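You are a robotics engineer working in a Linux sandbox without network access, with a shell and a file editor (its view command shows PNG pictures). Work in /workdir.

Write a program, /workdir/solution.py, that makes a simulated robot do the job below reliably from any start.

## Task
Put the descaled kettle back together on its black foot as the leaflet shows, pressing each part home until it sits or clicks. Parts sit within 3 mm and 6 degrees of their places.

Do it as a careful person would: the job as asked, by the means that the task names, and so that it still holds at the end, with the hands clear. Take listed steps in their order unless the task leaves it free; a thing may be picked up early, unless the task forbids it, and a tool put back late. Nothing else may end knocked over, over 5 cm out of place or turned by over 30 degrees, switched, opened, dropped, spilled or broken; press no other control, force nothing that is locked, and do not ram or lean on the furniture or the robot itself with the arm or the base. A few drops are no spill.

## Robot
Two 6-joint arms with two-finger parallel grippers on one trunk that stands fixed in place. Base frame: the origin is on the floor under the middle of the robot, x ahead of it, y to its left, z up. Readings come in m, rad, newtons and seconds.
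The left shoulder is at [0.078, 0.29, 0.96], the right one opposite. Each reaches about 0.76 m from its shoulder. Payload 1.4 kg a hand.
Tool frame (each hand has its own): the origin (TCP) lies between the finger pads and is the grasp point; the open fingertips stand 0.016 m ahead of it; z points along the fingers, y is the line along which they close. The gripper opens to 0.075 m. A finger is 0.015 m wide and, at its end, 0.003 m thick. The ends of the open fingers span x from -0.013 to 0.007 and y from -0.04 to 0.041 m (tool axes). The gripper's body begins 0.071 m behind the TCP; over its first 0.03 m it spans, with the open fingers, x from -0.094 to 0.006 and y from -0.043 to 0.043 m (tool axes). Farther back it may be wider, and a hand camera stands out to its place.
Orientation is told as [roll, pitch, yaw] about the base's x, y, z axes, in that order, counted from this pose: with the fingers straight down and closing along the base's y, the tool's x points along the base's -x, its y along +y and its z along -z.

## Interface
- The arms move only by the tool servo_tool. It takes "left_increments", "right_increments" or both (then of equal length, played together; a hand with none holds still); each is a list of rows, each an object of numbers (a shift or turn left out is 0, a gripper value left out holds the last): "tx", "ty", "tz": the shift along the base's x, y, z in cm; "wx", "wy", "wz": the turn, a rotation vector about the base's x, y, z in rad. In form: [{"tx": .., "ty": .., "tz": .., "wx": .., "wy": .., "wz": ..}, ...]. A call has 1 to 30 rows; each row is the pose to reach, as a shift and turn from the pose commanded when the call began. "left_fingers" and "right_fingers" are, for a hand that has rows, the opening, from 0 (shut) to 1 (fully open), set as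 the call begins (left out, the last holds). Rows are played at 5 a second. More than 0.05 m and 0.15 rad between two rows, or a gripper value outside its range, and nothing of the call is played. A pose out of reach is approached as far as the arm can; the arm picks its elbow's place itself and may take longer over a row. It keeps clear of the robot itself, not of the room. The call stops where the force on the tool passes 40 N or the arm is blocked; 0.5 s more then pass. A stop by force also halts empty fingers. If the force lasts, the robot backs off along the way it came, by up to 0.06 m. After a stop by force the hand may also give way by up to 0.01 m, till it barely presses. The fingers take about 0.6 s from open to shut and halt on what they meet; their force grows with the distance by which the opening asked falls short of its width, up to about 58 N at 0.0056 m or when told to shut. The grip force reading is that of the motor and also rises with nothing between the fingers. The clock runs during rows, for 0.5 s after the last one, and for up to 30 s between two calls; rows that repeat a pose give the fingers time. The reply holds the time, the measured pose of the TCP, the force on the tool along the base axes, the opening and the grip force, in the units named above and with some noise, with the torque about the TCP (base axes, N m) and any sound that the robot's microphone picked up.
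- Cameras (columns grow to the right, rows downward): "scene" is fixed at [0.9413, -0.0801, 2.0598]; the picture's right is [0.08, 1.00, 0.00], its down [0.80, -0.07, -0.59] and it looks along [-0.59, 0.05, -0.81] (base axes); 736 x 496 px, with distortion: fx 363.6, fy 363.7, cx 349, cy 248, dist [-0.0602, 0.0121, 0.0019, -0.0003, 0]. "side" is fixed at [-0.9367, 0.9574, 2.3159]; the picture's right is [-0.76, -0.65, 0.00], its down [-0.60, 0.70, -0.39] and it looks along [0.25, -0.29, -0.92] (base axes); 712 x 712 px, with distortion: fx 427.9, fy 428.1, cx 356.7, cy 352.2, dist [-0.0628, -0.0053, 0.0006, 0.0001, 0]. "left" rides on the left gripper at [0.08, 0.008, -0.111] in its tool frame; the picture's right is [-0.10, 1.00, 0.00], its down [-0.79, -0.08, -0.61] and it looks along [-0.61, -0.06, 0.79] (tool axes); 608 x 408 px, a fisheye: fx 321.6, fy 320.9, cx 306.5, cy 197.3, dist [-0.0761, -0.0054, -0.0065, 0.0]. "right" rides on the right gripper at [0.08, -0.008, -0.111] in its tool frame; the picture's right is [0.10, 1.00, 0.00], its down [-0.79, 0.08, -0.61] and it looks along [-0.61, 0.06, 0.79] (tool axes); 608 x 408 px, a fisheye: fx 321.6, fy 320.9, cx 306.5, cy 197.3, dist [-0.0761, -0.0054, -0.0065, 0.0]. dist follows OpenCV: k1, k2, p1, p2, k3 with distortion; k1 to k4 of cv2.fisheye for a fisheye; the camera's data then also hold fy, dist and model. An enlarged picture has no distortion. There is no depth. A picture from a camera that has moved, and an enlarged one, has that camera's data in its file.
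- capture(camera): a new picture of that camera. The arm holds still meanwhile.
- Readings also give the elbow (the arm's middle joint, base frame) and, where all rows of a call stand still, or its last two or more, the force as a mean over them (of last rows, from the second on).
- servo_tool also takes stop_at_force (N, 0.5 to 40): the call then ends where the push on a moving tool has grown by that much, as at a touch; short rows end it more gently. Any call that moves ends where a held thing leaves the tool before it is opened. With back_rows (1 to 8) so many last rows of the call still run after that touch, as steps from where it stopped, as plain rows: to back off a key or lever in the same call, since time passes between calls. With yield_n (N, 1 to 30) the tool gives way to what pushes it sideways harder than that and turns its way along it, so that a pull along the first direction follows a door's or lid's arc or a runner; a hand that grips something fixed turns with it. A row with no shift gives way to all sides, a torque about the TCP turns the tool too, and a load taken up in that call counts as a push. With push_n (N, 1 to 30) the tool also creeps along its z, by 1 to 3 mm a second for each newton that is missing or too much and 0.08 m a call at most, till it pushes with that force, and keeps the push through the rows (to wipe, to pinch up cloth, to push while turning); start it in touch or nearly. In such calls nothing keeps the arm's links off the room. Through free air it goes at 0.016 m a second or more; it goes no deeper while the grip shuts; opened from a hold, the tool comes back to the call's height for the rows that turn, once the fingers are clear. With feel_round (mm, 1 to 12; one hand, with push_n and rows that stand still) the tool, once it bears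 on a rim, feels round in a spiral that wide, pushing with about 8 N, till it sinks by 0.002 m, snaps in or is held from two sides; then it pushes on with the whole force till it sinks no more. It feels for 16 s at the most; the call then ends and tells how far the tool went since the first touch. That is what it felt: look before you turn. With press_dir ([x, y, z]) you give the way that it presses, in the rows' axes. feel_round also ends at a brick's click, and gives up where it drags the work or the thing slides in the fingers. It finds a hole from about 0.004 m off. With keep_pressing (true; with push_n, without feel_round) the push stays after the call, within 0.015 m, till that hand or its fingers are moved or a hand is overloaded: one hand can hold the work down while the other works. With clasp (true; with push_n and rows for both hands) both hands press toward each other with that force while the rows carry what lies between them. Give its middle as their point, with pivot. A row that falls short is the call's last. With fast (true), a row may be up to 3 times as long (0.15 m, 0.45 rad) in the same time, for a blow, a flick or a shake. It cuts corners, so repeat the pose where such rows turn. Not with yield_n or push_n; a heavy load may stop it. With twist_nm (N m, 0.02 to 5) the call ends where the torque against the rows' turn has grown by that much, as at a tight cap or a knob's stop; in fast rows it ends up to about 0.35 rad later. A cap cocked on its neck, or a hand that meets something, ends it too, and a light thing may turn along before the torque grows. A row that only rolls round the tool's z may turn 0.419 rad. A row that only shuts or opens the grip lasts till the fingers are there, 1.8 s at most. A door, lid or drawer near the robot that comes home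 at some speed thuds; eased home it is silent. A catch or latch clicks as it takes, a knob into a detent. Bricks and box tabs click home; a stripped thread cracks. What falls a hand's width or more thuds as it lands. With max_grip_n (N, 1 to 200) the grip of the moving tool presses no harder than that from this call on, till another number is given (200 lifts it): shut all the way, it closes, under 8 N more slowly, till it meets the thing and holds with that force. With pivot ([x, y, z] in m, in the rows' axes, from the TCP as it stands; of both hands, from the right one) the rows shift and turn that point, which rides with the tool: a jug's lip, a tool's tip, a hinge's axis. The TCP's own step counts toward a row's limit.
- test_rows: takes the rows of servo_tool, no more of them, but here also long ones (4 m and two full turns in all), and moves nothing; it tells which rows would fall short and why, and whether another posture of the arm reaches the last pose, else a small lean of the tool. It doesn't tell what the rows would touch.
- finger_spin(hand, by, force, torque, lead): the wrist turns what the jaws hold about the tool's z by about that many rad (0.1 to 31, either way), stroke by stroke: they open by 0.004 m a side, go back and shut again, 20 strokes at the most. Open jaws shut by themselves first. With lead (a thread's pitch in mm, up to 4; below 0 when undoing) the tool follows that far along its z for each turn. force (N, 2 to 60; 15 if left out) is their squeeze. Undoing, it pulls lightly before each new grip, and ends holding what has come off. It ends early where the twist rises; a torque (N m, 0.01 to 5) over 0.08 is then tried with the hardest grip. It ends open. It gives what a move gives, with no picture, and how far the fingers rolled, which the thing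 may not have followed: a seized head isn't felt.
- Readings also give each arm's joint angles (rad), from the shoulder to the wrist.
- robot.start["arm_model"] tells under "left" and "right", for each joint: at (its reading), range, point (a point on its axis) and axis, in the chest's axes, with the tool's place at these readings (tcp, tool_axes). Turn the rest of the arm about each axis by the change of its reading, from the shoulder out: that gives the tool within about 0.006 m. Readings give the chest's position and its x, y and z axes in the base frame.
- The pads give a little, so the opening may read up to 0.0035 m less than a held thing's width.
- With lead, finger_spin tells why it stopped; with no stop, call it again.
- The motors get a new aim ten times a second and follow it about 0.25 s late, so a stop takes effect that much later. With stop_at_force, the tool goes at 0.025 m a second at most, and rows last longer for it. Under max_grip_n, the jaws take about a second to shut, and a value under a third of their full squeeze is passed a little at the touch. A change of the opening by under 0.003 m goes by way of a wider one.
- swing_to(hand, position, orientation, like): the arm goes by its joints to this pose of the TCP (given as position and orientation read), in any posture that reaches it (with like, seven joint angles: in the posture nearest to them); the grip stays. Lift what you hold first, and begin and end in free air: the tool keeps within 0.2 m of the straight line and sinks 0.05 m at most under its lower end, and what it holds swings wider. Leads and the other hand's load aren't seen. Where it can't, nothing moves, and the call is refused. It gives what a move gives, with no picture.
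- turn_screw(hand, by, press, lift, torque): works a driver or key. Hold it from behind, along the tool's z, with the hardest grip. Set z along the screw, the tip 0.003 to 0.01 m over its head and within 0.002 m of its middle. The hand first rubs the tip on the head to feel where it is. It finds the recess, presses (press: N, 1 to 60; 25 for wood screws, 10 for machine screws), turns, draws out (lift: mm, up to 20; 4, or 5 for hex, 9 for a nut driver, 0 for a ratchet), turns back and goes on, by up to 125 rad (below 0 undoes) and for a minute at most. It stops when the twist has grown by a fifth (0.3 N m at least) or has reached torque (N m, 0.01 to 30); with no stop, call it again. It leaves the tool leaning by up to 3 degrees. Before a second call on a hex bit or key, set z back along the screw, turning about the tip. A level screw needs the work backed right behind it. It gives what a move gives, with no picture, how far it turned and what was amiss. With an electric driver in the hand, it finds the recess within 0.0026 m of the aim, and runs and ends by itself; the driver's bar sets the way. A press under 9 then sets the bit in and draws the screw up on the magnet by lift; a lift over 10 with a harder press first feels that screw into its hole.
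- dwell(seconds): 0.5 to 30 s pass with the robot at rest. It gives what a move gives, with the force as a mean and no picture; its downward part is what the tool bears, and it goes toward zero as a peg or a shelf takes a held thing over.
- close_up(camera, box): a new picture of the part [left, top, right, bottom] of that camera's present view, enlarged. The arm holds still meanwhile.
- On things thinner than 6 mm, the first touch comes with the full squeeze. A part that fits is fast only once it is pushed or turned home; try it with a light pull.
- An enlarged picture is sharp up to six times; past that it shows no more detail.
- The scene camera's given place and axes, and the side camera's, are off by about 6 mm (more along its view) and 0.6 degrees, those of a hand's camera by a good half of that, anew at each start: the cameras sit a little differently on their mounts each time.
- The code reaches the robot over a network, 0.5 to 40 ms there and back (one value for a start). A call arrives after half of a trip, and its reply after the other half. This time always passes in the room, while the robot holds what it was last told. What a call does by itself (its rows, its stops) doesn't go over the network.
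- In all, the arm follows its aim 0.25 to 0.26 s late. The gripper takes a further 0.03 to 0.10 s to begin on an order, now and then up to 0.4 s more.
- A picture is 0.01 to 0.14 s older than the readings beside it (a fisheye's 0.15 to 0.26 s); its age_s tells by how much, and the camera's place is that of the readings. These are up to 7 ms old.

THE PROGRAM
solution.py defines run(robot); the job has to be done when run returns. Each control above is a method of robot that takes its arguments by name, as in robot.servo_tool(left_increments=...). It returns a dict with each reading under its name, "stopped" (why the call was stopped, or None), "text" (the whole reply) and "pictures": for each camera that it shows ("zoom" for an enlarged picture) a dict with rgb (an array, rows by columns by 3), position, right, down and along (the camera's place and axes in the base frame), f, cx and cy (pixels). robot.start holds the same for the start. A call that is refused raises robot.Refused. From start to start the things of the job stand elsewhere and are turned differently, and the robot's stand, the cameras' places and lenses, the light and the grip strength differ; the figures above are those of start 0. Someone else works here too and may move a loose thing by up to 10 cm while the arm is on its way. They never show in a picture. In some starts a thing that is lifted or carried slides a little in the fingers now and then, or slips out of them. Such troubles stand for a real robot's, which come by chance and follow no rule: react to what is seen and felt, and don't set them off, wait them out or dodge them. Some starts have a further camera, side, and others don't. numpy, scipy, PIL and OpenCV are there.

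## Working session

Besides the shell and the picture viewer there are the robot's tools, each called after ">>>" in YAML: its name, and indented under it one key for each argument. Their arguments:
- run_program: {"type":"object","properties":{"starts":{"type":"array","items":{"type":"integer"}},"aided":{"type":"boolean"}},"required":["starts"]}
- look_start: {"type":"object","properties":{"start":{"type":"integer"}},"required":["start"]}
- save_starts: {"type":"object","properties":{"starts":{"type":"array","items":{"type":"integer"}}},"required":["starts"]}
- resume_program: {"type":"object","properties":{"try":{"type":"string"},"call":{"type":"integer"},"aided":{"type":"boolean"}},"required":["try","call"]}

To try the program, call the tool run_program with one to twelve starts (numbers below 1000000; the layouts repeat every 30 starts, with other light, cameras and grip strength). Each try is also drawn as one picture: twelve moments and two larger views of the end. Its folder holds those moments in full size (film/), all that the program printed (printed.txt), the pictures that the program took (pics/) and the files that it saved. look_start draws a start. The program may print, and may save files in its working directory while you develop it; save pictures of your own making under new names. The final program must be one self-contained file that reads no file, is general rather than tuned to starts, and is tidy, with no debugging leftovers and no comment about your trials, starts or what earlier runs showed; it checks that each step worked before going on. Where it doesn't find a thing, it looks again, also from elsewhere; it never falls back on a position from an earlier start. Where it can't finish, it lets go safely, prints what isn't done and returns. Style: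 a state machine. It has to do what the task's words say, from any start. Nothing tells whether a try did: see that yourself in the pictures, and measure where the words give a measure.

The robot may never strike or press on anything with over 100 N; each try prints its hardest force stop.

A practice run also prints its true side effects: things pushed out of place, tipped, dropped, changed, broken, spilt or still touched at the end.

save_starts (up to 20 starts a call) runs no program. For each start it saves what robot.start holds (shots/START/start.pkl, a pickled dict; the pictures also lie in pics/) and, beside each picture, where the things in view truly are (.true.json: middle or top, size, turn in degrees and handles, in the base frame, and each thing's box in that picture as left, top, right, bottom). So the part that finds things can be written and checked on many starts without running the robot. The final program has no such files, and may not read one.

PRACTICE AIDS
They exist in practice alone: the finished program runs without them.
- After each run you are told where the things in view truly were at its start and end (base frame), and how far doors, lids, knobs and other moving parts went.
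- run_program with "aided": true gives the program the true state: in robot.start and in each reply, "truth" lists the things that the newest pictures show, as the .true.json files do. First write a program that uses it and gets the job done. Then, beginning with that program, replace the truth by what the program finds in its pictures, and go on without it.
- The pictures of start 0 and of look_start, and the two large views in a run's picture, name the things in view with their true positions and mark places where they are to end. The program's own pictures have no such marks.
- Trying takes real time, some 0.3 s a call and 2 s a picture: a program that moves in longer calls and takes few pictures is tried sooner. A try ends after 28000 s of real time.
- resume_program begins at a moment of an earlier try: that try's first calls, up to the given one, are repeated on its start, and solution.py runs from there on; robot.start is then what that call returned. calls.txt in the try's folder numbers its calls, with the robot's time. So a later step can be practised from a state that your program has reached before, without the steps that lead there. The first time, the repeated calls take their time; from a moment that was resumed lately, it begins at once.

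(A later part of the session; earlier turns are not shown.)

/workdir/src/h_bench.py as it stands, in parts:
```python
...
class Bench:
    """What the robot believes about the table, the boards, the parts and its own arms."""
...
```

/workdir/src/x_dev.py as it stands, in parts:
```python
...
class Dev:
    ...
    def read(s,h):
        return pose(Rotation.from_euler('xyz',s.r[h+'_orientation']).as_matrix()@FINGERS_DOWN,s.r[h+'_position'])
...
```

```bash
cd /workdir && cat src/g_arm.py src/h_bench.py src/i_survey.py; cat /tmp/e.py; cat /tmp/b.py; cat dev.py
```

```text
# -------------------------------------------------------------------- arms

def finger_balls():
    """Spheres (x, y, z, radius) that fill one finger; the ones farther back are padded."""
    balls, z = [], 14.5
    while z > -66:
        back, inner, outer = (np.interp(-z, -FINGER[:, 0], FINGER[:, k]) for k in (1, 2, 3))
        radius = (outer - max(inner, -0.4)) / 2
        back = min(back, -7) if z > -48 else -90
        for x in np.linspace(back + radius, FINGER_FRONT - radius, round((FINGER_FRONT - back) / radius / 1.8)):
            balls.append((x, outer - radius, z, radius + max(0, -z - 10) * 0.06))
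        z -= 1.5 * radius
    return np.array(balls) * MM


FINGER_BALLS = finger_balls()
PALM_BALLS = np.array([(x, y, -77, 19) for x in (-77, -55, -33, -11) for y in (-32, -11, 11, 32)]
                      + [(-44, 0, z, 38) for z in (-105, -135, -165, -200)]
                      + [(80, 0, -114, 25), (55, 0, -105, 14), (35, 0, -100, 14), (10, 0, -95, 16)]) * MM


def hand_balls(width):
    finger = FINGER_BALLS + (0, width / 2, 0, 0)
    return np.vstack([finger, finger * (1, -1, 1, 1), PALM_BALLS])


class Arm:
    """One arm: where it truly is, and how to move it despite friction and play.

    Joint angles are the true ones unless they are called read.
    """

    # How far off the arm's base (shift, turn) and its joints' zeros may be.
    DOUBTS = np.r_[np.array([8, 5, 5]) * MM, np.array([0.2, 0.9, 0.1, 0.4, 0.5, 0.6, 2.2, 1.6, 2.2]) * DEG]
    FLEX = np.array([0, 0.045, 0.07, 0.16, 0, 0]) * DEG
    PLAY = 0.16 * DEG
    FRICTION = np.array([3, 11, 5, 2.5, 5, 6]) * 1e-3
    STIFFNESS = np.array([80, 80, 80, 10, 10, 10.0])

    def __init__(self, robot, name):
        self.robot, self.name = robot, name
        self.side = 1 if name == "left" else -1
        start = robot.start
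        self.chain = Chain(start["arm_model"][name], np.array(start["chest position"]))
        self.errors = np.zeros(len(self.DOUBTS))
        self.aim = self._read_pose(start)
        self.lens, self.white = Lens(start["pictures"][name]), None
        self.flange = Frame(np.eye(4))
        self.tool = Frame(np.eye(4), self.flange, doubt(1.5, 0.3))
        self.camera = Frame(inv(self.aim) @ given_pose(start["pictures"][name]), self.tool, doubt(3.5, 0.25))
        self.fingers = [Frame(np.eye(4), self.tool, shape=finger_shape(side)) for side in (1, -1)]
        self.hand = self.fingers + [Frame(np.eye(4), self.tool, shape=palm_shape())]
        self.read_joints = np.array(start[name + "_joint angles"])[Chain.MOVING]
        self.trail, self.bias, self.friction = np.zeros(6), np.zeros(6), self.FRICTION.copy()
        self.held = None
        self.note(start)

    def _read_pose(self, reply):
        turn = Rotation.from_euler("xyz", reply[self.name + "_orientation"]).as_matrix()
        return pose(turn @ FINGERS_DOWN, reply[self.name + "_position"])

    def base(self, errors):
        return shifted(turned(np.eye(4), errors[3:6], self.chain.points[0]), errors[:3])

    def give(self, q, trail):
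        """How far flex and play take each joint beyond its reading."""
        torques = self.chain.sag_torques(q)
        load = np.tanh(torques / 0.1)
        return self.FLEX * torques + self.PLAY * (load + (1 - np.abs(load)) * trail)

    def pose_with(self, joints, errors):
        """The tool's pose for joint angles that lack only the errors of their zeros."""
        return self.base(errors) @ self.chain.forward(joints + errors[6:])[0]

    def pose_at(self, q):
        return self.pose_with(q - self.errors[6:], self.errors)

    def solve(self, T):
        q, margin = self.chain.solve(inv(self.base(self.errors)) @ T, self.errors[6:])
        return q + self.errors[6:], margin

    def within_limits(self, q):
        return np.clip(q, *(self.chain.limits + self.errors[6:, None] + (0.03, -0.03)).T)

    def note(self, reply):
        """Take in the readings of a reply."""
        joints = np.array(reply[self.name + "_joint angles"])[Chain.MOVING]
        step = joints - self.read_joints
        self.trail = np.clip(self.trail - step / self.PLAY, -1, 1)
        self.reply, self.read_joints = reply, joints
        self.q = joints + self.errors[6:] + self.give(joints, self.trail)
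        self.flange.local = self.pose_at(self.q)
        self.tool.local = blend(np.eye(4), self.tool.local, math.exp(-(norm(step) / 1.5) ** 2))
        self.width = reply[self.name + "_gripper_width"]
        self.force = np.array(reply[self.name + "_contact_force"])
        for finger, side in zip(self.fingers, (1, -1)):
            finger.local = upright(y=side * self.width / 2)

    def balls(self, q, extra):
        """Centres and radii of spheres about the arm's links and of extra ones that ride with the tool."""
        T, points, _ = self.chain.forward(q)
        base = self.base(self.errors)
        shares = np.array([(0, 2, 1, 0, 0, 0), (0, 1, 2, 0, 0, 0), (0, 0, 3, 0, 0, 0), (0, 0, 2.25, 0.75, 0, 0),
                           (0, 0, 1.5, 1.5, 0, 0), (0, 0, 0.75, 2.25, 0, 0), (0, 0, 0, 3, 0, 0), (0, 0, 0, 0, 0, 3)]) / 3
        centres = np.concatenate([carry_each(base @ T, extra[:, :3]), carry(base, shares @ points)], -2)
        return centres, np.r_[extra[:, 3], 0.06, 0.06, 0.06, 0.07, 0.065, 0.06, 0.05, 0.075]

    def _play(self, aims, width=None, **options):
        """Send commanded poses as rows."""
        if width is not None:
            options[self.name + "_fingers"] = float(np.clip(width / WIDEST, 0, 1))
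        for first in range(0, len(aims), 30):
            steps = [gap(self.aim, aim) for aim in aims[first:first + 30]]
            rows = [dict(zip(("tx", "ty", "tz", "wx", "wy", "wz"), np.r_[shift * 100, turn].round(5).tolist())) for shift, turn in steps]
            reply = self.robot.servo_tool(**{self.name + "_increments": rows}, **options)
            self.note(reply)
            self.aim = self._read_pose(reply) if reply["stopped"] else aims[first + len(rows) - 1]
            if reply["stopped"]:
                raise Setback(f"the {self.name} arm was stopped: {reply['stopped']}")

    def follow(self, path, width=None, free=True):
        """Go through joint angles, leading each joint by its friction; in free air, learn from what is left."""
        aims, way, trail = [], np.zeros(6), self.trail
        for before, q in zip([self.q, *path], path):
            way = np.clip(way + (q - before) / 8e-4, -1, 1)
            trail = np.where(np.abs(way) > 0.6, -np.sign(way), trail)
            read = q - self.errors[6:] - self.give(q, trail)
            aims.append(self.chain.forward(read + self.bias + way * self.friction)[0])
        shift, turn = gap(self.aim, aims[0])
        count = math.ceil(max(norm(shift) / 0.045, norm(turn) / 0.14))
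        self._play([blend(self.aim, aims[0], k / count) for k in range(1, count)] + aims + aims[-1:] * 2, width)
        if free:
            left = np.where((np.abs(way) > 0.9) | (np.abs(read - self.read_joints) > 4e-3), read - self.read_joints, 0)
            self.bias = self.bias + left * np.where(np.abs(left) > self.FRICTION, 0.8, 0.45)
            self.friction = np.clip(self.friction + 0.15 * np.clip(left * way, -4e-3, 4e-3), 0.5 * self.FRICTION, 1.6 * self.FRICTION)

    def glide(self, T, step=0.01, width=None, free=True):
        """Move the tool along a straight line, by about a step a row."""
        start, end = self.flange.T, T @ inv(self.tool.local)
        shift, turn = gap(start, end)
        count = max(2, math.ceil(max(norm(shift), 0.2 * norm(turn)) / step))
        path, margins = self.solve(np.array([blend(start, end, k / count) for k in range(1, count + 1)]))
        if margins[-1] < -0.15:
            raise Setback(f"the {self.name} arm cannot reach that far")
        self.follow(self.within_limits(path), width, free)

    def sweep(self, corners, width=None):
        """Move by the joints through some postures, easing in and out of each."""
        path, pace = [], 0.024 if self.held else 0.032
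        for start, end in zip([self.q, *corners], corners):
            poses = self.pose_at(np.linspace(start, end, 9))
            length = 8 * max(max(norm(shift), 0.33 * norm(turn)) for shift, turn in map(gap, poses, poses[1:]))
            speeds = np.r_[0.3, 0.7, np.ones(max(0, math.ceil(length / pace) - 2)), 0.7, 0.3]
            path += list(start + np.outer(np.cumsum(speeds) / speeds.sum(), end - start))
        self.follow(path, width)

    def set_fingers(self, width, **options):
        self._play([self.aim] * 2, width, **options)

    def picture(self, points=None):
        """A new picture from the hand: the whole view, or enlarged about some points."""
        if points is None:
            return Picture(self.robot.capture(camera=self.name)["pictures"][self.name], self.camera, self.white)
        pixels = np.clip(self.lens.pixels(carry(inv(self.camera.T), points)), 0, self.lens.size - 1)
        half = np.clip(np.ptp(pixels, axis=0).max() / 2, 50, self.lens.size[1] / 2 - 2)
        middle = np.clip((pixels.min(0) + pixels.max(0)) / 2, half, self.lens.size - 1 - half)
        box = [int(value) for value in (*(middle - half), *(middle + half))]
        return Picture(self.robot.close_up(camera=self.name, box=box)["pictures"]["zoom"], self.camera, self.white)

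    def posture(self, x, y, z, yaw=0, pitch=0, lean=0):
        """Joint angles for a tool pose told for the left arm, mirrored for the right (angles in degrees)."""
        place = np.array([x, self.side * y, z])
        out = unit((place - self.chain.points[0]) * (1, 1, 0))
        turn = rot(np.cross(out, EZ) * pitch * DEG) @ rot(out * self.side * lean * DEG) @ rot(EZ * self.side * yaw * DEG)
        return self.within_limits(self.solve(pose(turn @ FINGERS_DOWN, place))[0])

    @property
    def parked(self):
        return self.posture(0.2, 0.36, 1.08, 23, 40)


# ------------------------------------------------------------ the workplace

ZONE = np.array([(0.16, 0.78), (-0.72, 0.68)])
LEVEL = doubt((1, 1, 0.05), (0.02, 0.02, 0.6))


class Part(Frame):
    def __init__(self, name, kind, host, seat):
        super().__init__(np.eye(4), shape=kind.shape)
        self.name, self.kind, self.host = name, kind, host
        self.seat = upright(*np.multiply(seat, MM)) if host else None
        self.known = self.seated = False


class Bench:
    """What the robot believes about the table, the boards, the parts and its own arms."""

    # The free room over the table (x and y from the middle of the board with the holders).
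    ROOM = np.array([(-0.198, 0.235), (-0.31, 0.9)])

    def __init__(self, robot):
        self.robot = robot
        self.arms = [Arm(robot, name) for name in ("left", "right")]
        self.rack = Frame(np.eye(4), shape=board_shape(HOLDERS.values()))
        self.boards = [self.rack, Frame(np.eye(4), shape=board_shape())]
        kinds, named = make_kinds(), {}
        for name, kind, host, seat in LEAFLET:
            named[name] = Part(name, kinds[kind], named.get(host), seat)
        self.kinds, self.parts, self.foot = kinds, list(named.values()), named["foot"]

    @property
    def known(self):
        return [part for part in self.parts if part.known]

    @property
    def screens(self):
        return self.boards + self.known + [piece for arm in self.arms for piece in arm.hand]

    def other(self, arm):
        return self.arms[1 - self.arms.index(arm)]

    def ground(self, points, rim=0.0):
        """Height of the table, or of a board grown by a rim, under some points."""
        height = np.full(points.shape[:-1], TABLE_TOP)
        for board in self.boards:
            own = np.abs(carry(inv(board.T), points)[..., :2]) - np.array(BOARD[:2]) * MM
            height[own.max(-1) < rim] = TABLE_TOP + BOARD[2] * MM
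        return height

    def lift_of(self, shape, T):
        """How far a body floats over what is under it."""
        points = carry(T, shape.skin)
        return float((points[:, 2] - self.ground(points, -1.5 * MM)).min())

    def rest_of(self, kind, T, degrees):
        """The pose in which a part lies still on a level top, if one is that near to T."""
        ups = np.array([(rest @ spin)[2, :3] for rest in kind.rests for spin in kind.spins])
        up = ups[np.argmax(ups @ T[2, :3])]
        if kind.turns == Kind.ROUND:
            up = np.r_[unit(T[2, :2]) * norm(up[:2]), up[2]]
        if up @ T[2, :3] < math.cos(degrees * DEG):
            return None
        T = turned(T, swing(T[:3, :3] @ up, EZ), carry(T, kind.shape.middle))
        T = shifted(T, -EZ * self.lift_of(kind.shape, T))
        points = carry(T, kind.shape.skin)
        return T if points[:, 2].min() < self.ground(points.mean(0), 3 * MM) + MM else None


def colour_score(picture, body, screens):
    """How well a body's visible skin has its colours, and the share of it that is in view."""
    T, shape = body.T, body.shape
    index = shape.skin_from(carry(inv(T), picture.eye), 500)
    points = carry(T, shape.skin[index])
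    seen = picture.open_to(points, [s for s in screens if s is not body])
    if seen.sum() < 3:
        return 0.0, 0.0
    colours = picture.sample(picture.pixels(points[seen])) / picture.white
    return float(likeness(colours, shape.skin_paint[index[seen]]).mean()), float(seen.mean())


def at_height(picture, pixels, z):
    rays = picture.rays(pixels)
    return picture.eye + rays * (z - picture.eye[2]) / np.minimum(rays[..., 2:], -0.05)


def table_colour(pictures):
    """The table top's colour in a camera: the least red of what covers the work zone."""
    grid = np.array(list(itertools.product(np.arange(0.33, 0.63, 0.01), np.arange(-0.5, 0.5, 0.01), [TABLE_TOP])))
    pixels = [picture.pixels(grid) for picture in pictures]
    colours = np.vstack([picture.sample(at, 1)[picture.holds(at)] for picture, at in zip(pictures, pixels)])
    colours = colours[colours.sum(1) > np.percentile(colours.sum(1), 35)]
    return np.median(colours[np.argsort(colours[:, 0] / colours[:, 1])[:len(colours) // 2]], axis=0)


class Scan:
    """A picture laid out over the table, for finding parts whose places are not known."""

    STEP = 2 * MM
    HEIGHT = TABLE_TOP + 0.018

    def __init__(self, bench, picture, hands=()):
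        self.bench, self.picture, self.hands = bench, picture, list(hands)
        self.edge_maps, self.shadows = {}, {}
        x, y = np.meshgrid(*(np.arange(*span, self.STEP) for span in ZONE), indexing="ij")
        grid = np.stack([x, y, np.full_like(x, self.HEIGHT)], -1)
        pixels = picture.pixels(grid)
        inside = picture.holds(pixels) & (np.linalg.norm(grid - picture.eye, axis=-1) < picture.lens.focal[0] / 650)
        window = (ndimage.find_objects(inside.astype(int)) or [np.s_[:3, :3]])[0]
        self.grid, self.inside = grid[window].astype(np.float32), inside[window]
        level = int(np.clip(math.log2(picture.scale(self.grid.mean((0, 1))) * self.STEP), 0, 4))
        self.colours = picture.sample(pixels[window], level) / picture.white
        self.covered = 1 - 0.95 * bareness(self.colours)
        logs, block = np.log(self.colours + 0.15), np.ones((3, 3), np.uint8)
        contrast = (cv2.dilate(logs, block) - cv2.erode(logs, block)).max(2)
        self.contrast = contrast ** 2 / (contrast ** 2 + 0.22 ** 2)

    def edge_map(self, level):
        if level not in self.edge_maps:
            self.edge_maps[level] = EdgeMap(self.picture, level)
        return self.edge_maps[level]

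    def _shadow(self, body):
        """The cells that a known body accounts for."""
        T, shadow = self.shadows.get(id(body), (None, None))
        if T is None or np.abs(T - body.T).max() > 2e-3:
            eye, grid = self.picture.eye, self.grid[::2, ::2].reshape(-1, 3).astype(float)
            depth = TABLE_TOP + (BOARD[2] + 1) * MM if body in self.bench.boards else TABLE_TOP - 5 * MM
            points = carry(inv(body.T), eye + (grid - eye) * (depth - eye[2]) / (self.HEIGHT - eye[2]))
            shadow = body.shape.hides(carry(inv(body.T), eye), points)
            if body in self.bench.boards:
                shadow |= np.abs((np.abs(points[:, :2]) / MM - BOARD[:2]).max(1)) < 3
            self.shadows[id(body)] = body.T, shadow
        return shadow

    def hunches(self, kind, count):
        """Places with a kind's colour and with edges that nothing known explains, likeliest first."""
        taken = np.any([self._shadow(body) for body in self.bench.boards + self.bench.known + self.hands], axis=0)
        taken = taken.reshape(self.inside[::2, ::2].shape).repeat(2, 0).repeat(2, 1)[:len(self.grid), :self.grid.shape[1]]
        free = self.inside & ~ndimage.binary_dilation(taken)
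        own = carry(inv(self.bench.rack.T), self.grid)[..., :2]
        free &= ((own > Bench.ROOM[:, 0] - 0.004) & (own < Bench.ROOM[:, 1] + (0.08, 0))).all(-1)
        heat = likeness(self.colours, PAINT_NAMES.index(kind.paint)) * free * self.covered
        heat *= 0.15 + cv2.dilate(self.contrast * free, np.ones((3, 3)))
        width = 0.4 * kind.shape.radius / self.STEP
        heat = cv2.GaussianBlur(heat.astype(np.float32), (0, 0), width)
        peaks = (heat == ndimage.maximum_filter(heat, int(3 * width) | 1)) & (heat > 0.015)
        return self.grid[peaks][np.argsort(-heat[peaks])[:count]].astype(float)

    def verdict(self, body):
        screens = self.bench.boards + self.bench.known + self.hands
        colour, seen = colour_score(self.picture, body, screens)
        return score([Match(self.picture, body, screens, MM, 3)]) * min(1.0, 0.15 + colour) * min(1.0, 0.4 + seen)

    def examine(self, kind, point, rests):
        """The best pose of a kind near a point, and its verdict."""
        picture, shape, bench = self.picture, kind.shape, self.bench
        scale = picture.scale(point)
        edges = self.edge_map(int(np.clip(math.log2(shape.radius * scale / 12), 0, 4)))
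        guesses = []
        for rest in rests:
            turns = kind.turns if abs(rest[2, 2]) > 0.99 else 1
            for yaw in np.arange(0, 360 / turns, 15) * DEG:
                T = upright(*point[:2], bench.ground(point), yaw) @ rest
                body = Frame(T, shape=shape)
                outline = outline_of(picture, [body], None, 2 * edges.stride)
                shift, worth = edges.slide(*outline, (shape.radius + 4 * MM) * scale)
                pixel, middle = picture.pixels(body.middle) + shift, body.middle
                rise = bench.ground(at_height(picture, pixel, middle[2])) - bench.ground(point)
                body.local = shifted(T, at_height(picture, pixel, middle[2] + rise) - middle)
                guesses.append((worth * (0.3 + 0.7 * colour_score(picture, body, [])[0]), body.T))
        guesses.sort(key=lambda guess: -guess[0])
        results = [(0.0, None)]
        for worth, T in guesses[:4]:
            if worth > max(0.12, 0.8 * guesses[0][0]):
                results.append(self._polish(kind, T))
        return max(results, key=lambda result: result[0])

    def _polish(self, kind, T):
        bench, reach = self.bench, max(2.5, 0.14 * kind.shape.radius / MM)
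        uneven = np.ptp(bench.ground(carry(T, kind.shape.skin), 3 * MM) + bench.ground(carry(T, kind.shape.skin), -3 * MM)) > 0
        tilt = 12 if uneven else 3
        pivot = Frame(pose(None, carry(T, kind.shape.middle)), None, doubt((8, 8, 3 if uneven else 1), (tilt, tilt, 12)))
        body = Frame(inv(pivot.T) @ T, pivot, shape=kind.shape)
        fit([self.picture], [body], bench.known + self.hands, [pivot], (reach, 0.7 * reach, 0.4 * reach, 1.5, 1), spacing=3)
        return self.verdict(body), body.T

    def find(self, kind, rests, count=4):
        """Verdicts and poses of what looks like a kind, best first."""
        results = []
        for point in self.hunches(kind, count):
            results.append(self.examine(kind, point, rests))
            if results[-1][0] > 0.72:
                break
        return sorted(results, key=lambda result: -result[0])

    def find_board(self, board, side):
        """Lay a board where the most wood is, on one side of the robot."""
        wood = np.where(self.inside, likeness(self.colours, PAINT_NAMES.index("wood")) - 0.3, 0).astype(np.float32)
        heat = cv2.blur(wood, tuple(round(2 * size * MM / self.STEP) for size in BOARD[1::-1]), borderType=cv2.BORDER_CONSTANT)
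        x, y, _ = self.grid.reshape(-1, 3)[np.where(self.grid[..., 1] * side > 0, heat, -1).argmax()]
        board.local, board.covariance = upright(x, y, TABLE_TOP), doubt((20, 20, 0.05), (0.02, 0.02, 4))
        matches, _ = fit([self.picture], [board], self.hands, [board], (28, 20, 12, 8, 5, 3, 1.5))
        return score(matches)


# ------------------------------------------------------------------ survey

def stitch(tiles):
    """One picture's data from enlarged tiles of the same camera."""
    focal = min(tile["f"] for tile in tiles)
    lenses = [Lens(tile) for tile in tiles]
    low = np.min([-lens.centre * focal / lens.focal for lens in lenses], axis=0)
    size = np.max([(lens.size - lens.centre) * focal / lens.focal - low for lens in lenses], axis=0).astype(int)
    rgb = np.zeros((size[1], size[0], 3), np.uint8)
    for tile, lens in zip(tiles, lenses):
        warp = np.column_stack([np.diag(focal / lens.focal), -lens.centre * focal / lens.focal - low])
        cv2.warpAffine(np.ascontiguousarray(tile["rgb"], np.uint8), warp, rgb.shape[1::-1], rgb, cv2.INTER_LINEAR, cv2.BORDER_TRANSPARENT)
    return {"rgb": rgb, "f": focal, "cx": -low[0], "cy": -low[1]}

import pickle
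def mosaic(robot,camera):
    data=robot.start["pictures"][camera];lens,T=Lens(data),given_pose(data)
    zone=np.array(list(itertools.product(np.linspace(0.17,0.77,16),np.linspace(-0.7,0.66,35),(TABLE_TOP,TABLE_TOP+0.1))))
    pixels=np.clip(lens.pixels(carry(inv(T),zone)),0,lens.size-1)
    zoom=min(6,1.4/MM*norm(T[:3,3]-zone.mean(0))/lens.focal[0]);size=lens.size/zoom
    cells=np.unique(((pixels-pixels.min(0))//(size-8)),axis=0);tiles=[]
    for cell in cells:
        low=np.clip(pixels.min(0)+cell*(size-8)-4,0,lens.size-1-size)
        tiles.append(robot.close_up(camera=camera,box=[int(v) for v in (*low,*(low+size))])["pictures"]["zoom"])
    return tiles
TOUR=[(0.27,0.30,0.98,0,4,0),(0.34,0.38,0.94,-45,0,-15),(0.46,0.38,0.93,-85,20,0),(0.55,0.32,0.93,-108,32,0),(0.46,0.14,0.93,85,18,0),(0.34,0.10,0.93,45,0,15),(0.28,0.14,0.94,-20,-8,0)]
def run(robot):
    arms=[Arm(robot,n) for n in ('left','right')];D={'start':robot.start,'views':[],'fingers':[]}
    def raw(a,p): return dict(arm=a.name,reply={k:v for k,v in a.reply.items() if k!='pictures'},trail=a.trail,data=p)
    for a in arms: a.sweep([a.parked])
    D['tiles']=mosaic(robot,'scene');E=[]
    for a in arms:
        for i,t in enumerate(TOUR):
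            q=a.posture(*t);a.sweep([q],width=WIDEST);E.append(a.q-q)
            D['views'].append(raw(a,robot.capture(camera=a.name)['pictures'][a.name]))
        for w in (0.07,0.012):
            a.set_fingers(w);D['fingers'].append(raw(a,robot.close_up(camera=a.name,box=[170,0,440,190])['pictures']['zoom']))
        a.sweep([a.parked])
    pickle.dump(D,open('survey.pkl','wb'))
    print(len(D['tiles']),(np.std(E,0)*1e3).round(1))
exec(open('/workdir/dev.py').read())
for s in map(int,sys.argv[1:]):
    D=pickle.load(open(f'runs/009_start{s}/survey.pkl','rb'))
    class R: start=D['start']
    t0=time.time();b=Bench(R);pic=Picture(stitch(D['tiles']),Frame(given_pose(D['tiles'][0]),None,doubt(6,.6)),(1,1,1));pic.white=table_colour([pic])
    sc=Scan(b,pic);print(s,pic.white,pic.lens.size,[round(sc.find_board(B,g),2) for B,g in zip(b.boards,(-1,1))],'%.1f'%(time.time()-t0))
    TT=truth(s);t=[t for t in TT if t['name']=='steam pipe'][0];off=carry(b.rack.T,(.025,.1,.043))-t['centre'];o=''
    for k in 'seal lid foot plate jug handle gauge pipe knob cap thermostat lens filter block switch'.split():
        for p in b.parts:
            if p.kind is b.kinds[k]:
                t0=time.time();rs=p.kind.rests[2:5] if k=='filter' else p.kind.rests[:2] if k=='handle' else p.kind.rests[:1]
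                hs=sc.hunches(p.kind,6);r=sc.find(p.kind,rs)
                if r and r[0][0]>.4: p.local=r[0][1];p.known=True
                er=lambda m:min([norm(m-off-t['centre']) for t in TT if NAMES.get(t['name'])==k]+[.999]);e=er(p.middle)
                if e>.016: print('  MISS',k,[(round(x[0],2).__float__(),x[1] is not None and int(1e3*er(x[1][:3,3]))) for x in r],[int(er(h)*1e3) for h in hs])
                o+=' %s %s'%(k[:4],'/'.join('%.0f'%(100*x[0]) for x in r[:2]))
    print(o);cv2.imwrite(f'/tmp/s{s}.png',draw(pic,b.boards+b.known,b.boards+b.known,size=1500,flip=False))
import os
os.environ.setdefault('OPENBLAS_NUM_THREADS','1');os.environ.setdefault('OMP_NUM_THREADS','1')
import sys,pickle,time,glob,json
for f in sorted(glob.glob('/workdir/src/[a-w]_*.py')): exec(compile(open(f).read(),f,'exec'))
sys.path.insert(0,'/workdir')
from tools import tile,gam,truth,plot
np.set_printoptions(precision=2,suppress=True,linewidth=200)
NAMES={'kettle foot':'foot','control block':'block','heating plate':'plate','seal ring':'seal','limescale filter':'filter','steam pipe':'pipe','water gauge':'gauge','thermostat':'thermostat','steel jug':'jug','kettle handle':'handle','switch block':'switch','pilot lens':'lens','rocker cap':'cap','dished lid':'lid','lid knob':'knob'}
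def draw(pic,bodies,screens=(),g=0.6,crop=True,size=480,flip=True):
    im=gam(pic.levels[0][:,:,::-1],g);bodies=[b for b in bodies if pic.faces(b)]
    P_,_,w=outline_of(pic,bodies,list(screens),3) if bodies else (np.zeros((0,3)),0,[]);u=pic.pixels(P_)
    lo,hi=(np.maximum(u.min(0)-20,0).astype(int),np.minimum(u.max(0)+20,pic.lens.size).astype(int)) if crop and len(u) else (np.zeros(2,int),pic.lens.size)
    im=im[lo[1]:hi[1],lo[0]:hi[0]];k=size/max(im.shape[:2]);im=cv2.resize(im,None,fx=k,fy=k,interpolation=cv2.INTER_CUBIC)
    for (x,y),ww in zip((u-lo+.5)*k-.5,w):
        x,y=int(round(x)),int(round(y))
        if 0<=y<im.shape[0] and 0<=x<im.shape[1]: im[y,x]=(0,255,0) if ww==1 else (255,255,0)
    return np.ascontiguousarray(im[::-1,::-1]) if flip else im
```

```bash
cd /workdir && cat tools.py lib.py; ls runs runs/009_start0; python3 /tmp/b.py 0 3
```

```text
import json,glob,pickle,numpy as np,cv2
def truth(s):
    out={}
    best=[]
    for f in glob.glob(f'shots/{s}/pics/*.true.json'):
        for t in json.load(open(f))['things']:
            k=(t['name'],tuple(t['centre']))
            out[k]=t
    return list(out.values())
def tile(ims,cols,size=None):
    ims=[cv2.imread(i) if isinstance(i,str) else i for i in ims]
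    if size is None: size=(ims[0].shape[1],ims[0].shape[0])
    o=[]
    for i in ims:
        s=min(size[0]/i.shape[1],size[1]/i.shape[0])
        j=cv2.resize(i,None,fx=s,fy=s,interpolation=cv2.INTER_AREA if s<1 else cv2.INTER_CUBIC)[:size[1],:size[0]]
        k=np.zeros((size[1],size[0],3),np.uint8);k[:j.shape[0],:j.shape[1]]=j;o.append(k)
    while len(o)%cols:o.append(np.zeros_like(o[0]))
    return np.vstack([np.hstack(o[i:i+cols]) for i in range(0,len(o),cols)])
def gam(f,g=0.65):
    i=cv2.imread(f) if isinstance(f,str) else f
    return ((i/255.)**g*255).astype(np.uint8)
def zs(run,ns,cols,size=(500,500),g=0.65,flip=True,out='/tmp/a.png'):
    ims=[gam(glob.glob(f'runs/{run}/pics/{n:03d}_*.png')[0],g) for n in ns]
    if flip: ims=[i[::-1,::-1] for i in ims]
    cv2.imwrite(out,tile(ims,cols,size))
def zs(run,ns,cols,size=(500,500),g=0.65,flip=True,out='/tmp/a.png'):
    log=pickle.load(open(f'runs/{run}/log.pkl','rb'))
    ims=[gam(list(log[n][2]['pictures'].values())[0]['rgb'][:,:,::-1],g) for n in ns]
    if flip: ims=[i[::-1,::-1] for i in ims]
    cv2.imwrite(out,tile(ims,cols,size))
def plot(series,size=(300,260),title=''):
    im=np.full((size[1],size[0],3),255,np.uint8)
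    A=np.vstack([np.c_[x,y] for x,y in series]);lo,hi=A.min(0),A.max(0)+1e-9
    cols=[(200,0,0),(0,0,220),(0,150,0),(0,0,0),(200,0,200),(0,160,200)]
    f=lambda p:np.c_[10+(p[:,0]-lo[0])/(hi[0]-lo[0])*(size[0]-20),size[1]-20-(p[:,1]-lo[1])/(hi[1]-lo[1])*(size[1]-40)].astype(np.int32)
    z=f(np.zeros((1,2)))[0];cv2.line(im,(0,z[1]),(size[0],z[1]),(200,200,200));cv2.line(im,(z[0],0),(z[0],size[1]),(200,200,200))
    for (x,y),c in zip(series,cols):
        p=f(np.c_[x,y]);cv2.polylines(im,[p],False,c,1,cv2.LINE_AA)
        for q in p: cv2.circle(im,tuple(map(int,q)),2,c,-1)
    cv2.putText(im,title,(5,12),0,.4,(0,0,0));cv2.putText(im,'x %.3g..%.3g y %.3g..%.3g'%(lo[0],hi[0],lo[1],hi[1]),(5,size[1]-5),0,.4,(0,0,0))
    return im
import sys,pickle,time,glob,json
for f in ('src/a_base','src/b_camera','src/c_shape','src/d_paint','src/e_fit','pmodels'): exec(compile(open(f'/workdir/{f}.py').read(),f,'exec'))
from tools import tile,gam,truth
np.set_printoptions(precision=2,suppress=True,linewidth=200)
am=pickle.load(open('/workdir/shots/0/start.pkl','rb'))['arm_model'];ch={h:Chain(am[h],np.array([0,0,.96])) for h in am}
def draw(pic,bodies,screens=(),g=0.6,crop=True,size=480,flip=True):
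    P_,_,w=outline_of(pic,bodies,screens,3);u=pic.pixels(P_)
    im=gam(pic.levels[0][:,:,::-1],g)
    lo,hi=(np.maximum(u.min(0)-20,0).astype(int),np.minimum(u.max(0)+20,pic.lens.size).astype(int)) if crop and len(u) else (np.zeros(2,int),pic.lens.size)
    im=im[lo[1]:hi[1],lo[0]:hi[0]];k=size/max(im.shape[:2]);im=cv2.resize(im,None,fx=k,fy=k,interpolation=cv2.INTER_CUBIC)
    for (x,y),ww in zip((u-lo+.5)*k-.5,w):
        x,y=int(round(x)),int(round(y))
        if 0<=y<im.shape[0] and 0<=x<im.shape[1]: im[y,x]=(0,255,0) if ww==1 else (255,255,0)
    return im[::-1,::-1] if flip else im
def aim(pic,bodies,reach,level,frame=None,rolls=(0,)):
    frame=frame or pic.frame;em=EdgeMap(pic,level);best=None;T0=frame.local
    for ro in rolls:
        frame.local=turned(T0,T0[:3,2]*ro*DEG)
        o=outline_of(pic,bodies,bodies,2**level*2)
        if len(o[0])<5: continue
        sh,sc=em.slide(*o,reach)
        c=pic.pixels(o[0]).mean(0)
        if not best or sc>best[0]: best=(sc,turned(frame.local,swing(pic.rays(c+sh),pic.rays(c)),pic.eye))
    frame.local=best[1] if best else T0
    return best and best[0]
def tpose(t,shape):
    R=rot(EZ*t['yaw']*DEG);return pose(R,np.array(t['centre'])-R@shape.middle)
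def load(run):
    out={};last=None
    for i,(n,k,r,t) in enumerate(pickle.load(open(f'/workdir/runs/{run}/log.pkl','rb'))):
        if 'left_position' in r: prev=last or r;last=r
        if i and r['pictures']: out[i]=dict(h=k['camera'],p=list(r['pictures'].values())[0],r=last,prev=prev,truth=r.get('truth'))
    return out
def Q(r,h): return np.array(r[h+'_joint angles'])[Chain.MOVING]
_L={}
def getv(key):
    if key[0] not in _L: _L[key[0]]=load(key[0])
    return _L[key[0]][key[1]]
def dimfit(n,fixed=(),reaches=(4,3,2,1.5,1,1),set_={},sig=1.5,skip=(),extra=None,size=400,only=None,white=(150,155,125),variant=lambda k:(),same=lambda k:k):
    W=pickle.load(open('/workdir/views.pkl','rb'))
    build(n);V[n].update(set_);mk=globals()['m_'+n]
    keys=[k for k in W[n] if k not in skip and k[1] not in skip]
    F={}
    for k in keys: F.setdefault(same(k),Frame(inv(W[n][k])))
    Fl=list(F.values())
    pics=[Picture(getv(k)['p'],F[same(k)],white) for k in keys]
    B={a:Frame(np.eye(4)) for a in set(map(variant,keys))};names=[k for k in V[n] if k not in fixed and (only is None or k in only)];x0=np.array([V[n][k] for k in names]);K=len(names)
    scr=[extra(k,p) if extra else [] for k,p in zip(keys,pics)]
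    for reach in reaches:
        for a,b in B.items():
          s0=b.shape=mk(*a);ds=[]
          for k in names:
            for e in (1e-4,-1e-4):
                V[n][k]+=e;s=mk(*a);V[n][k]-=e
                if len(s.core)==len(s0.core) and np.abs(s.core-s0.core).max()<1e-5: ds.append(((s.core-s0.core)/e,(s.rounding-s0.rounding)/e));break
            else: ds.append((0*s0.core,0*s0.rounding))
          b.dc=np.array([d[0] for d in ds]);b.dr=np.array([d[1] for d in ds])
        ms=[Match(p,B[variant(k)],sc,reach*MM,3) for k,p,sc in zip(keys,pics,scr)]
        for slack in (.6,.5,.4,.3,.2,.15):
            H=np.diag(np.r_[[1/sig**2]*K,np.tile([1e4]*3+[400]*3,len(Fl))]);g=np.zeros(len(H));g[:K]=(np.array([V[n][k] for k in names])-x0)/sig**2
            for m in ms:
                if not m.count: continue
                b=m.body;j=Fl.index(m.picture.frame)
                pts,gr,res,w=m.pulls(slack);out=b.shape.contour(m.picture.eye,m.index)[1]
                J=np.zeros((m.count,len(H)));J[:,:K]=((b.dc[:,m.index]+b.dr[:,m.index,None]*out)*gr).sum(2).T
                J[:,K+6*j:K+6*j+6]=-levers(m.picture.frame,pts,gr)
                H+=(J.T*w)@J;g+=J.T@(w*res)
            st=-np.linalg.solve(H,g)
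            for k,d in zip(names,st):V[n][k]+=float(d)
            for b in B.values(): b.shape.core=b.shape.core+np.tensordot(st[:K],b.dc,1);b.shape.rounding=b.shape.rounding+st[:K]@b.dr
            for j,f in enumerate(Fl):f.local=nudged(f.local,st[K+6*j:K+6*j+6])
    sd=np.sqrt(np.diag(np.linalg.inv(H)))
    print(n,' '.join('%s=%.2f%s'%(k,V[n][k],'?' if s>.5 else '') for k,s in zip(names,sd)),'|',' '.join('%d:%.2f'%(k[1],score([m])) for k,m in zip(keys,ms)))
    for a,b in B.items(): b.shape=mk(*a)
    for k,p in zip(keys,pics):W[n][k]=inv(p.frame.T)
    pickle.dump(W,open('/workdir/views.pkl','wb'));json.dump(V,open('/workdir/dims.json','w'))
    return [draw(p,[B[variant(k)]],sc,size=size) for k,p,sc in zip(keys,pics,scr)]
runs:
002_start0
003_start3
004_start0
004_start4
004_start6
005_start0
006_start0
007_start0
007_start4
008_start1
009_start0
009_start10
009_start12
009_start14
009_start17
009_start18
009_start3
009_start5
009_start6
009_start9

runs/009_start0:
calls.txt
film
film.png
pics
printed.txt
solution.py
survey.pkl
0 [155.16 155.14 129.06] [2689 1182] [np.float64(0.69), np.float64(0.82)] 0.8
  MISS plate [(0.16, 209), (0.16, 239), (0.12, 262), (0.12, 241)] [240, 289, 213, 242, 604, 418]
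  MISS pipe [(0.43, 253), (0.36, 296), (0.33, 249), (0.24, 243)] [230, 266, 235, 226, 236, 320]
  MISS knob [(0.3, 316), (0.24, 137), (0.0, False), (0.0, False)] [358, 323, 301, 144, 13, 496]
  MISS lens [(0.37, 9), (0.0, False), (0.0, False), (0.0, False)] [9, 213, 202, 259, 258, 226]
  MISS filter [(0.41, 571), (0.39, 532), (0.38, 451), (0.37, 408)] [518, 592, 481, 444, 522, 376]
  MISS block [(0.25, 285), (0.23, 442), (0.23, 327), (0.19, 401)] [304, 331, 388, 448, 13, 501]
  MISS switch [(0.38, 295), (0.37, 282), (0.31, 293), (0.28, 319)] [304, 326, 303, 278, 249, 284]
 seal 93 lid 69/37 foot 58/19 plat 16/16 jug 72/0 hand 68/22 gaug 61/0 pipe 43/36 knob 30/24 cap 96 ther 72/59 ther 59/0 lens 37/0 filt 41/39 bloc 25/23 swit 38/37
3 [149.5  152.41 122.62] [2194  945] [np.float64(0.7), np.float64(0.71)] 0.7
  MISS plate [(0.0, False), (0.0, False), (0.0, False), (0.0, False)] [304, 808, 477, 838, 882, 13]
  MISS pipe [(0.45, 364), (0.36, 355), (0.27, 291), (0.21, 336)] [277, 310, 295, 292, 406, 393]
  MISS knob [(0.3, 482), (0.0, False), (0.0, False), (0.0, False)] [432, 445, 432, 469, 471, 452]
  MISS filter [(0.35, 252), (0.32, 252), (0.31, 100), (0.25, 111)] [163, 319, 97, 266, 198, 337]
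  MISS block [(0.3, 512), (0.23, 465), (0.22, 570), (0.12, 155)] [434, 483, 204, 529, 171, 16]
 seal 90 lid 67/41 foot 80/21 plat 0/0 jug 71/24 hand 68/40 gaug 91 pipe 45/36 knob 30/0 cap 92 ther 80/57 ther 57/0 lens 73 filt 35/32 bloc 30/23 swit 78/39
```

View /tmp/s0.png

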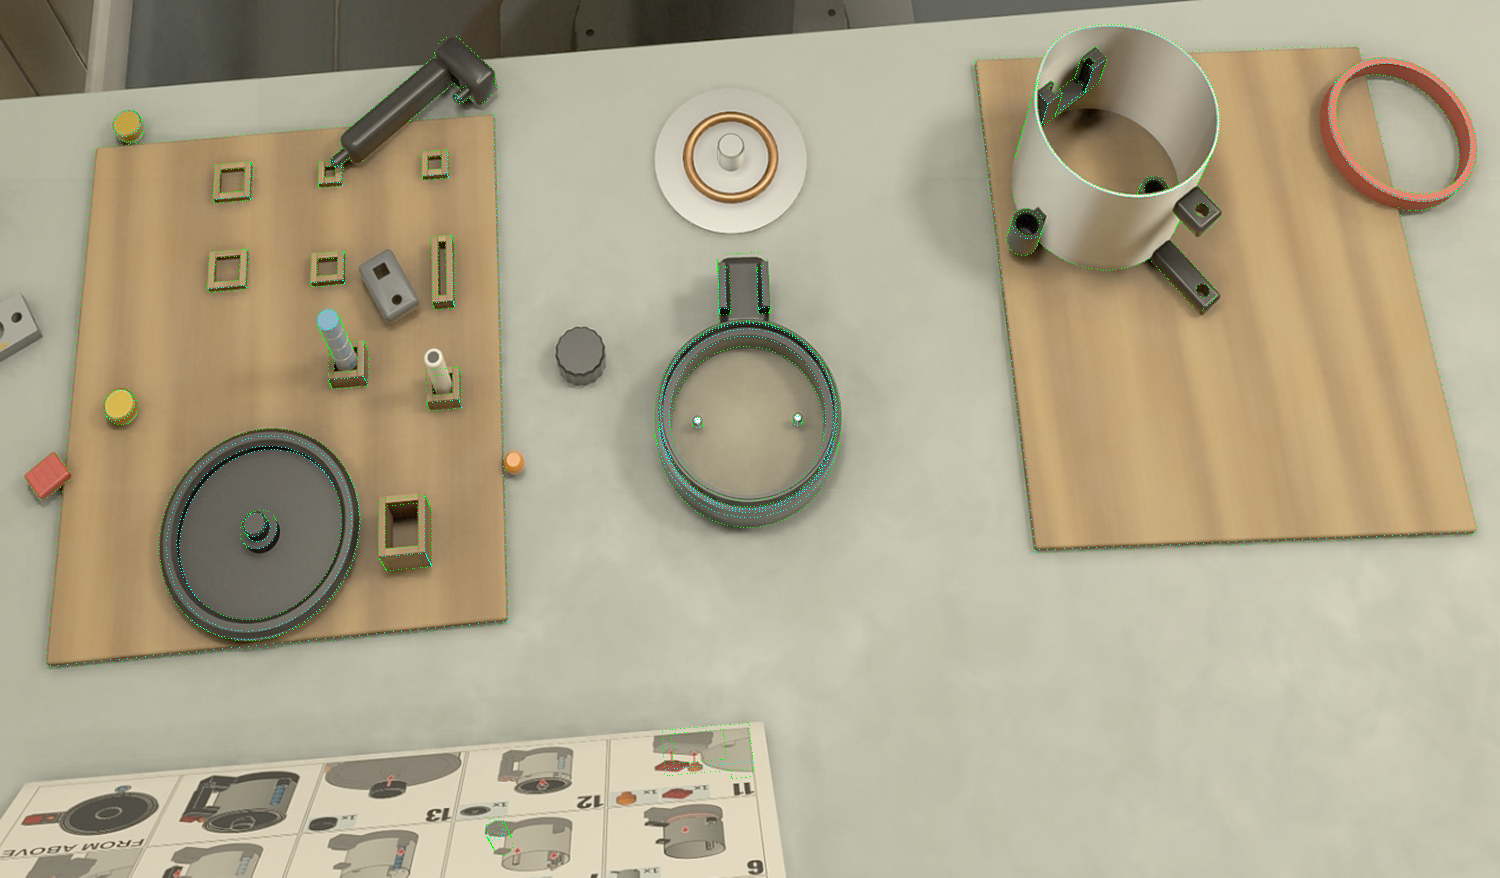

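```bash
cd /workdir && python3 - <<'E'
import re
p='src/h_bench.py';s=open(p).read()
s=s.replace("""        free &= ((own > Bench.ROOM[:, 0] - 0.004) & (own < Bench.ROOM[:, 1] + (0.08, 0))).all(-1)
""","""        free &= (own > Bench.CORNER - 0.004).all(-1) & ((own[..., 0] < Bench.LEAFLET_CORNER[0] - 0.01) | (own[..., 1] > Bench.LEAFLET_CORNER[1]))
""")
s=s.replace("""    # The free room over the table (x and y from the middle of the board with the holders).
    ROOM = np.array([(-0.198, 0.235), (-0.31, 0.9)])
""","""    # The table's near right corner and the leaflet's near left one, from the middle of the board with the holders.
    CORNER = np.array([-0.198, -0.31])
    LEAFLET_CORNER = np.array([0.235, 0.36])
""")
open(p,'w').write(s)
E
python3 /tmp/b.py 0 3 5 6 9 > /tmp/o1 & python3 /tmp/b.py 10 12 14 17 18 > /tmp/o2; wait; cat /tmp/o1 /tmp/o2 | sed 's/np.float64//g'
```

```text
0 [155.16 155.14 129.06] [2689 1182] [(0.69), (0.82)] 0.8
  MISS plate [(0.16, 209), (0.16, 239), (0.12, 262), (0.12, 241)] [240, 289, 213, 242, 604, 418]
  MISS pipe [(0.41, 222), (0.32, 76), (0.24, 344), (0.2, 310)] [236, 304, 348, 81, 823, 890]
  MISS lens [(0.37, 9), (0.0, False), (0.0, False), (0.0, False)] [9, 213, 259, 258, 226, 220]
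 seal 93/6 lid 69/37 foot 58/19 plat 16/16 jug 72 hand 68/43 gaug 61/16 pipe 41/32 knob 96/29 cap 96/34 ther 72/59 ther 59/0 lens 37/0 filt 80/40 bloc 66/13 swit 89/33
3 [149.5  152.41 122.62] [2194  945] [(0.7), (0.71)] 0.8
  MISS lid [(0.41, 347), (0.0, False), (0.0, False), (0.0, False)] [999, 999, 229, 316, 999, 7]
  MISS foot [(0.32, 314), (0.21, 612), (0.0, False), (0.0, False)] [799, 813, 524, 336, 757, 541]
  MISS plate [(0.06, 613), (0.0, False), (0.0, False), (0.0, False)] [448, 304, 561, 552, 808, 477]
  MISS handle [(0.4, 685), (0.36, 880), (0.35, 410), (0.28, 842)] [820, 795, 528, 706, 410, 822]
  MISS pipe [(0.36, 401), (0.35, 401), (0.0, False), (0.0, False)] [406, 393, 235, 232, 271, 941]
  MISS knob [(0.43, 88), (0.0, False), (0.0, False), (0.0, False)] [94, 867, 432, 445, 432, 863]
  MISS block [(0.21, 999), (0.2, 181), (0.15, 999), (0.12, 155)] [999, 999, 204, 171, 999, 16]
  MISS switch [(0.44, 668), (0.37, 665), (0.36, 682), (0.31, 673)] [673, 653, 666, 662, 552, 465]
 seal 90/8 lid 41/0 foot 32/21 plat 6/0 jug 71/15 hand 40/36 gaug 91/0 pipe 36/35 knob 43/0 cap 92/26 ther 80/57 ther 57/0 lens 73 filt 84/30 bloc 21/20 swit 44/37
5 [122.01 124.06 102.14] [2022 1774] [(0.58), (0.61)] 0.8
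  MISS gauge [(0.1, 993), (0.02, 967), (0.02, 999), (0.0, False)] [915, 999, 940, 999, 113, 999]
  MISS knob [(0.34, 999), (0.31, 999), (0.0, False), (0.0, False)] [999, 999, 999, 999, 999, 999]
  MISS lens [(0.77, 999)] [999, 999, 999, 999, 999, 999]
 seal 90/8 lid 61/33 foot 71/20 plat 77/16 jug 72 hand 72/51 gaug 10/2 pipe 69/5 knob 34/31 cap 97 ther 80 ther 93 lens 77 filt 87/35 bloc 54/16 swit 55/34
6 [143.59 149.26 121.72] [2013 1726] [(0.71), (0.92)] 0.8
  MISS plate [(0.17, 331), (0.1, 299), (0.0, False), (0.0, False)] [301, 312, 265, 701, 306, 411]
  MISS handle [(0.61, 62), (0.52, 885), (0.34, 833), (0.18, 879)] [33, 881, 847, 856, 873, 132]
  MISS gauge [(0.1, 958), (0.06, 941), (0.0, False), (0.0, False)] [889, 902, 354, 92, 209, 177]
  MISS pipe [(0.38, 161), (0.37, 228), (0.33, 272), (0.0, False)] [312, 147, 230, 263, 207, 817]
  MISS knob [(0.37, 232), (0.34, 999), (0.3, 999), (0.0, False)] [999, 228, 999, 999, 11, 772]
  MISS cap [(0.39, 984), (0.26, 996), (0.2, 8)] [969, 8, 999]
  MISS thermostat [(0.22, 9), (0.04, 9), (0.0, False)] [10, 267, 9]
  MISS thermostat [(0.22, 9), (0.04, 9), (0.0, False)] [10, 267, 9]
 seal 99/11 lid 74/39 foot 68/18 plat 17/10 jug 74 hand 61/52 gaug 10/6 pipe 38/37 knob 37/34 cap 39/26 ther 22/4 ther 22/4 lens 91 filt 88/65 bloc 50/22 swit 85/34
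9 [102.69 106.14  86.55] [2034 1783] [(0.4), (0.42)] 0.8
  MISS seal [(0.91, 23), (0.11, 407)] [395, 56, 41, 778, 212]
  MISS jug [(0.66, 81), (0.18, 855), (0.18, 331), (0.15, 384)] [294, 122, 461, 865, 970, 245]
  MISS gauge [(0.57, 54), (0.08, 999), (0.05, 957), (0.0, False)] [904, 929, 109, 230, 935, 243]
  MISS pipe [(0.22, 235), (0.21, 235), (0.11, 910), (0.0, False)] [230, 882, 298, 198, 891, 50]
  MISS knob [(0.41, 317), (0.33, 865), (0.33, 865), (0.25, 857)] [881, 320, 849, 840, 868, 841]
  MISS switch [(0.4, 775), (0.39, 855), (0.37, 790), (0.37, 760)] [828, 750, 784, 800, 743, 823]
 seal 91/11 lid 60/30 foot 65/13 plat 70/3 jug 66/18 hand 66/58 gaug 57/8 pipe 22/21 knob 41/33 cap 93 ther 84 ther 52/0 lens 78 filt 77 bloc 50/20 swit 40/39
10 [107.44 107.    84.99] [2684 1346] [(0.64), (0.79)] 0.8
  MISS plate [(0.15, 389), (0.0, False), (0.0, False), (0.0, False)] [343, 497, 661, 759, 731, 741]
  MISS pipe [(0.33, 164), (0.31, 121), (0.14, 274), (0.0, False)] [351, 163, 280, 115, 276, 224]
 seal 89 lid 67/27 foot 48/23 plat 15/0 jug 72/17 hand 51/29 gaug 57/0 pipe 33/31 knob 76 cap 86 ther 76 ther 53/0 lens 69/0 filt 90/39 bloc 65/16 swit 62/30
12 [121.59 118.85  95.88] [2068 1797] [(0.41), (0.41)] 0.8
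  MISS plate [(0.13, 864), (0.08, 190), (0.0, False), (0.0, False)] [509, 598, 195, 821, 791, 12]
  MISS handle [(0.39, 62), (0.39, 999), (0.39, 999), (0.32, 999)] [41, 999, 999, 999, 259, 256]
  MISS gauge [(0.52, 52), (0.24, 914), (0.02, 957), (0.0, False)] [909, 920, 84, 909, 939, 217]
  MISS pipe [(0.33, 422), (0.0, False), (0.0, False), (0.0, False)] [424, 285, 261, 196, 883, 303]
  MISS knob [(0.36, 168), (0.28, 935), (0.25, 893), (0.13, 944)] [183, 954, 938, 893, 109, 182]
  MISS thermostat [(0.24, 10), (0.0, False), (0.0, False), (0.0, False)] [12, 383, 668, 719, 326, 678]
 seal 89/0 lid 52/26 foot 63/13 plat 13/8 jug 69/69 hand 39/39 gaug 52/24 pipe 33/0 knob 36/28 cap 96/30 ther 81 ther 24/0 lens 79 filt 78/46 bloc 49/26 swit 67/42
14 [130.11 125.19 101.55] [1943 1247] [(0.41), (0.61)] 0.7
  MISS pipe [(0.35, 199), (0.34, 301), (0.23, 348), (0.0, False)] [182, 357, 210, 257, 289, 315]
  MISS knob [(0.38, 232), (0.33, 378), (0.0, False), (0.0, False)] [326, 354, 225, 269, 906, 913]
 seal 84 lid 55/35 foot 70/23 plat 46/10 jug 67/15 hand 57/45 gaug 85/0 pipe 35/34 knob 38/33 cap 73 ther 80 ther 64/0 lens 84 filt 88/43 bloc 70/18 swit 44/29
17 [128.09 129.34 106.45] [2668 1132] [(0.59), (0.81)] 0.8
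  MISS gauge [(0.0, False), (0.0, False), (0.0, False), (0.0, False)] [914, 892, 988, 892, 49, 999]
  MISS pipe [(0.32, 213), (0.29, 228), (0.22, 141), (0.14, 198)] [158, 134, 216, 217, 920, 229]
  MISS knob [(0.29, 825), (0.27, 841), (0.0, False), (0.0, False)] [896, 859, 814, 870, 477, 497]
  MISS lens [(0.0, False), (0.0, False), (0.0, False), (0.0, False)] [929, 963, 985, 866, 844, 888]
  MISS switch [(0.33, 233), (0.31, 999), (0.28, 999), (0.24, 999)] [999, 246, 999, 999, 5, 638]
 seal 94/7 lid 67/31 foot 56/22 plat 93/0 jug 75 hand 58/40 gaug 0/0 pipe 32/29 knob 29/27 cap 89/40 ther 74 ther 73 lens 0/0 filt 85/29 bloc 66/15 swit 33/31
18 [141.45 141.   117.02] [2681 1210] [(0.65), (0.52)] 0.8
  MISS plate [(0.1, 182), (0.0, False), (0.0, False), (0.0, False)] [169, 999, 690, 623, 642, 34]
  MISS gauge [(0.07, 663), (0.07, 982), (0.07, 946), (0.02, 928)] [887, 902, 941, 676, 233, 42]
  MISS pipe [(0.27, 244), (0.24, 261), (0.23, 624), (0.19, 919)] [612, 228, 283, 898, 148, 259]
  MISS knob [(0.32, 871), (0.3, 904), (0.18, 520), (0.0, False)] [909, 859, 447, 527, 424, 805]
  MISS cap [(0.36, 881), (0.3, 823), (0.24, 842), (0.0, False)] [822, 848, 829, 865, 893, 13]
  MISS thermostat [(0.42, 222), (0.0, False), (0.0, False)] [222, 261, 343]
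 seal 87/11 lid 60/33 foot 59/23 plat 10/0 jug 71/14 hand 52/42 gaug 7/7 pipe 27/24 knob 32/30 cap 36/30 ther 47/42 ther 42/0 lens 79 filt 85/17 bloc 55/12 swit 75/38
```

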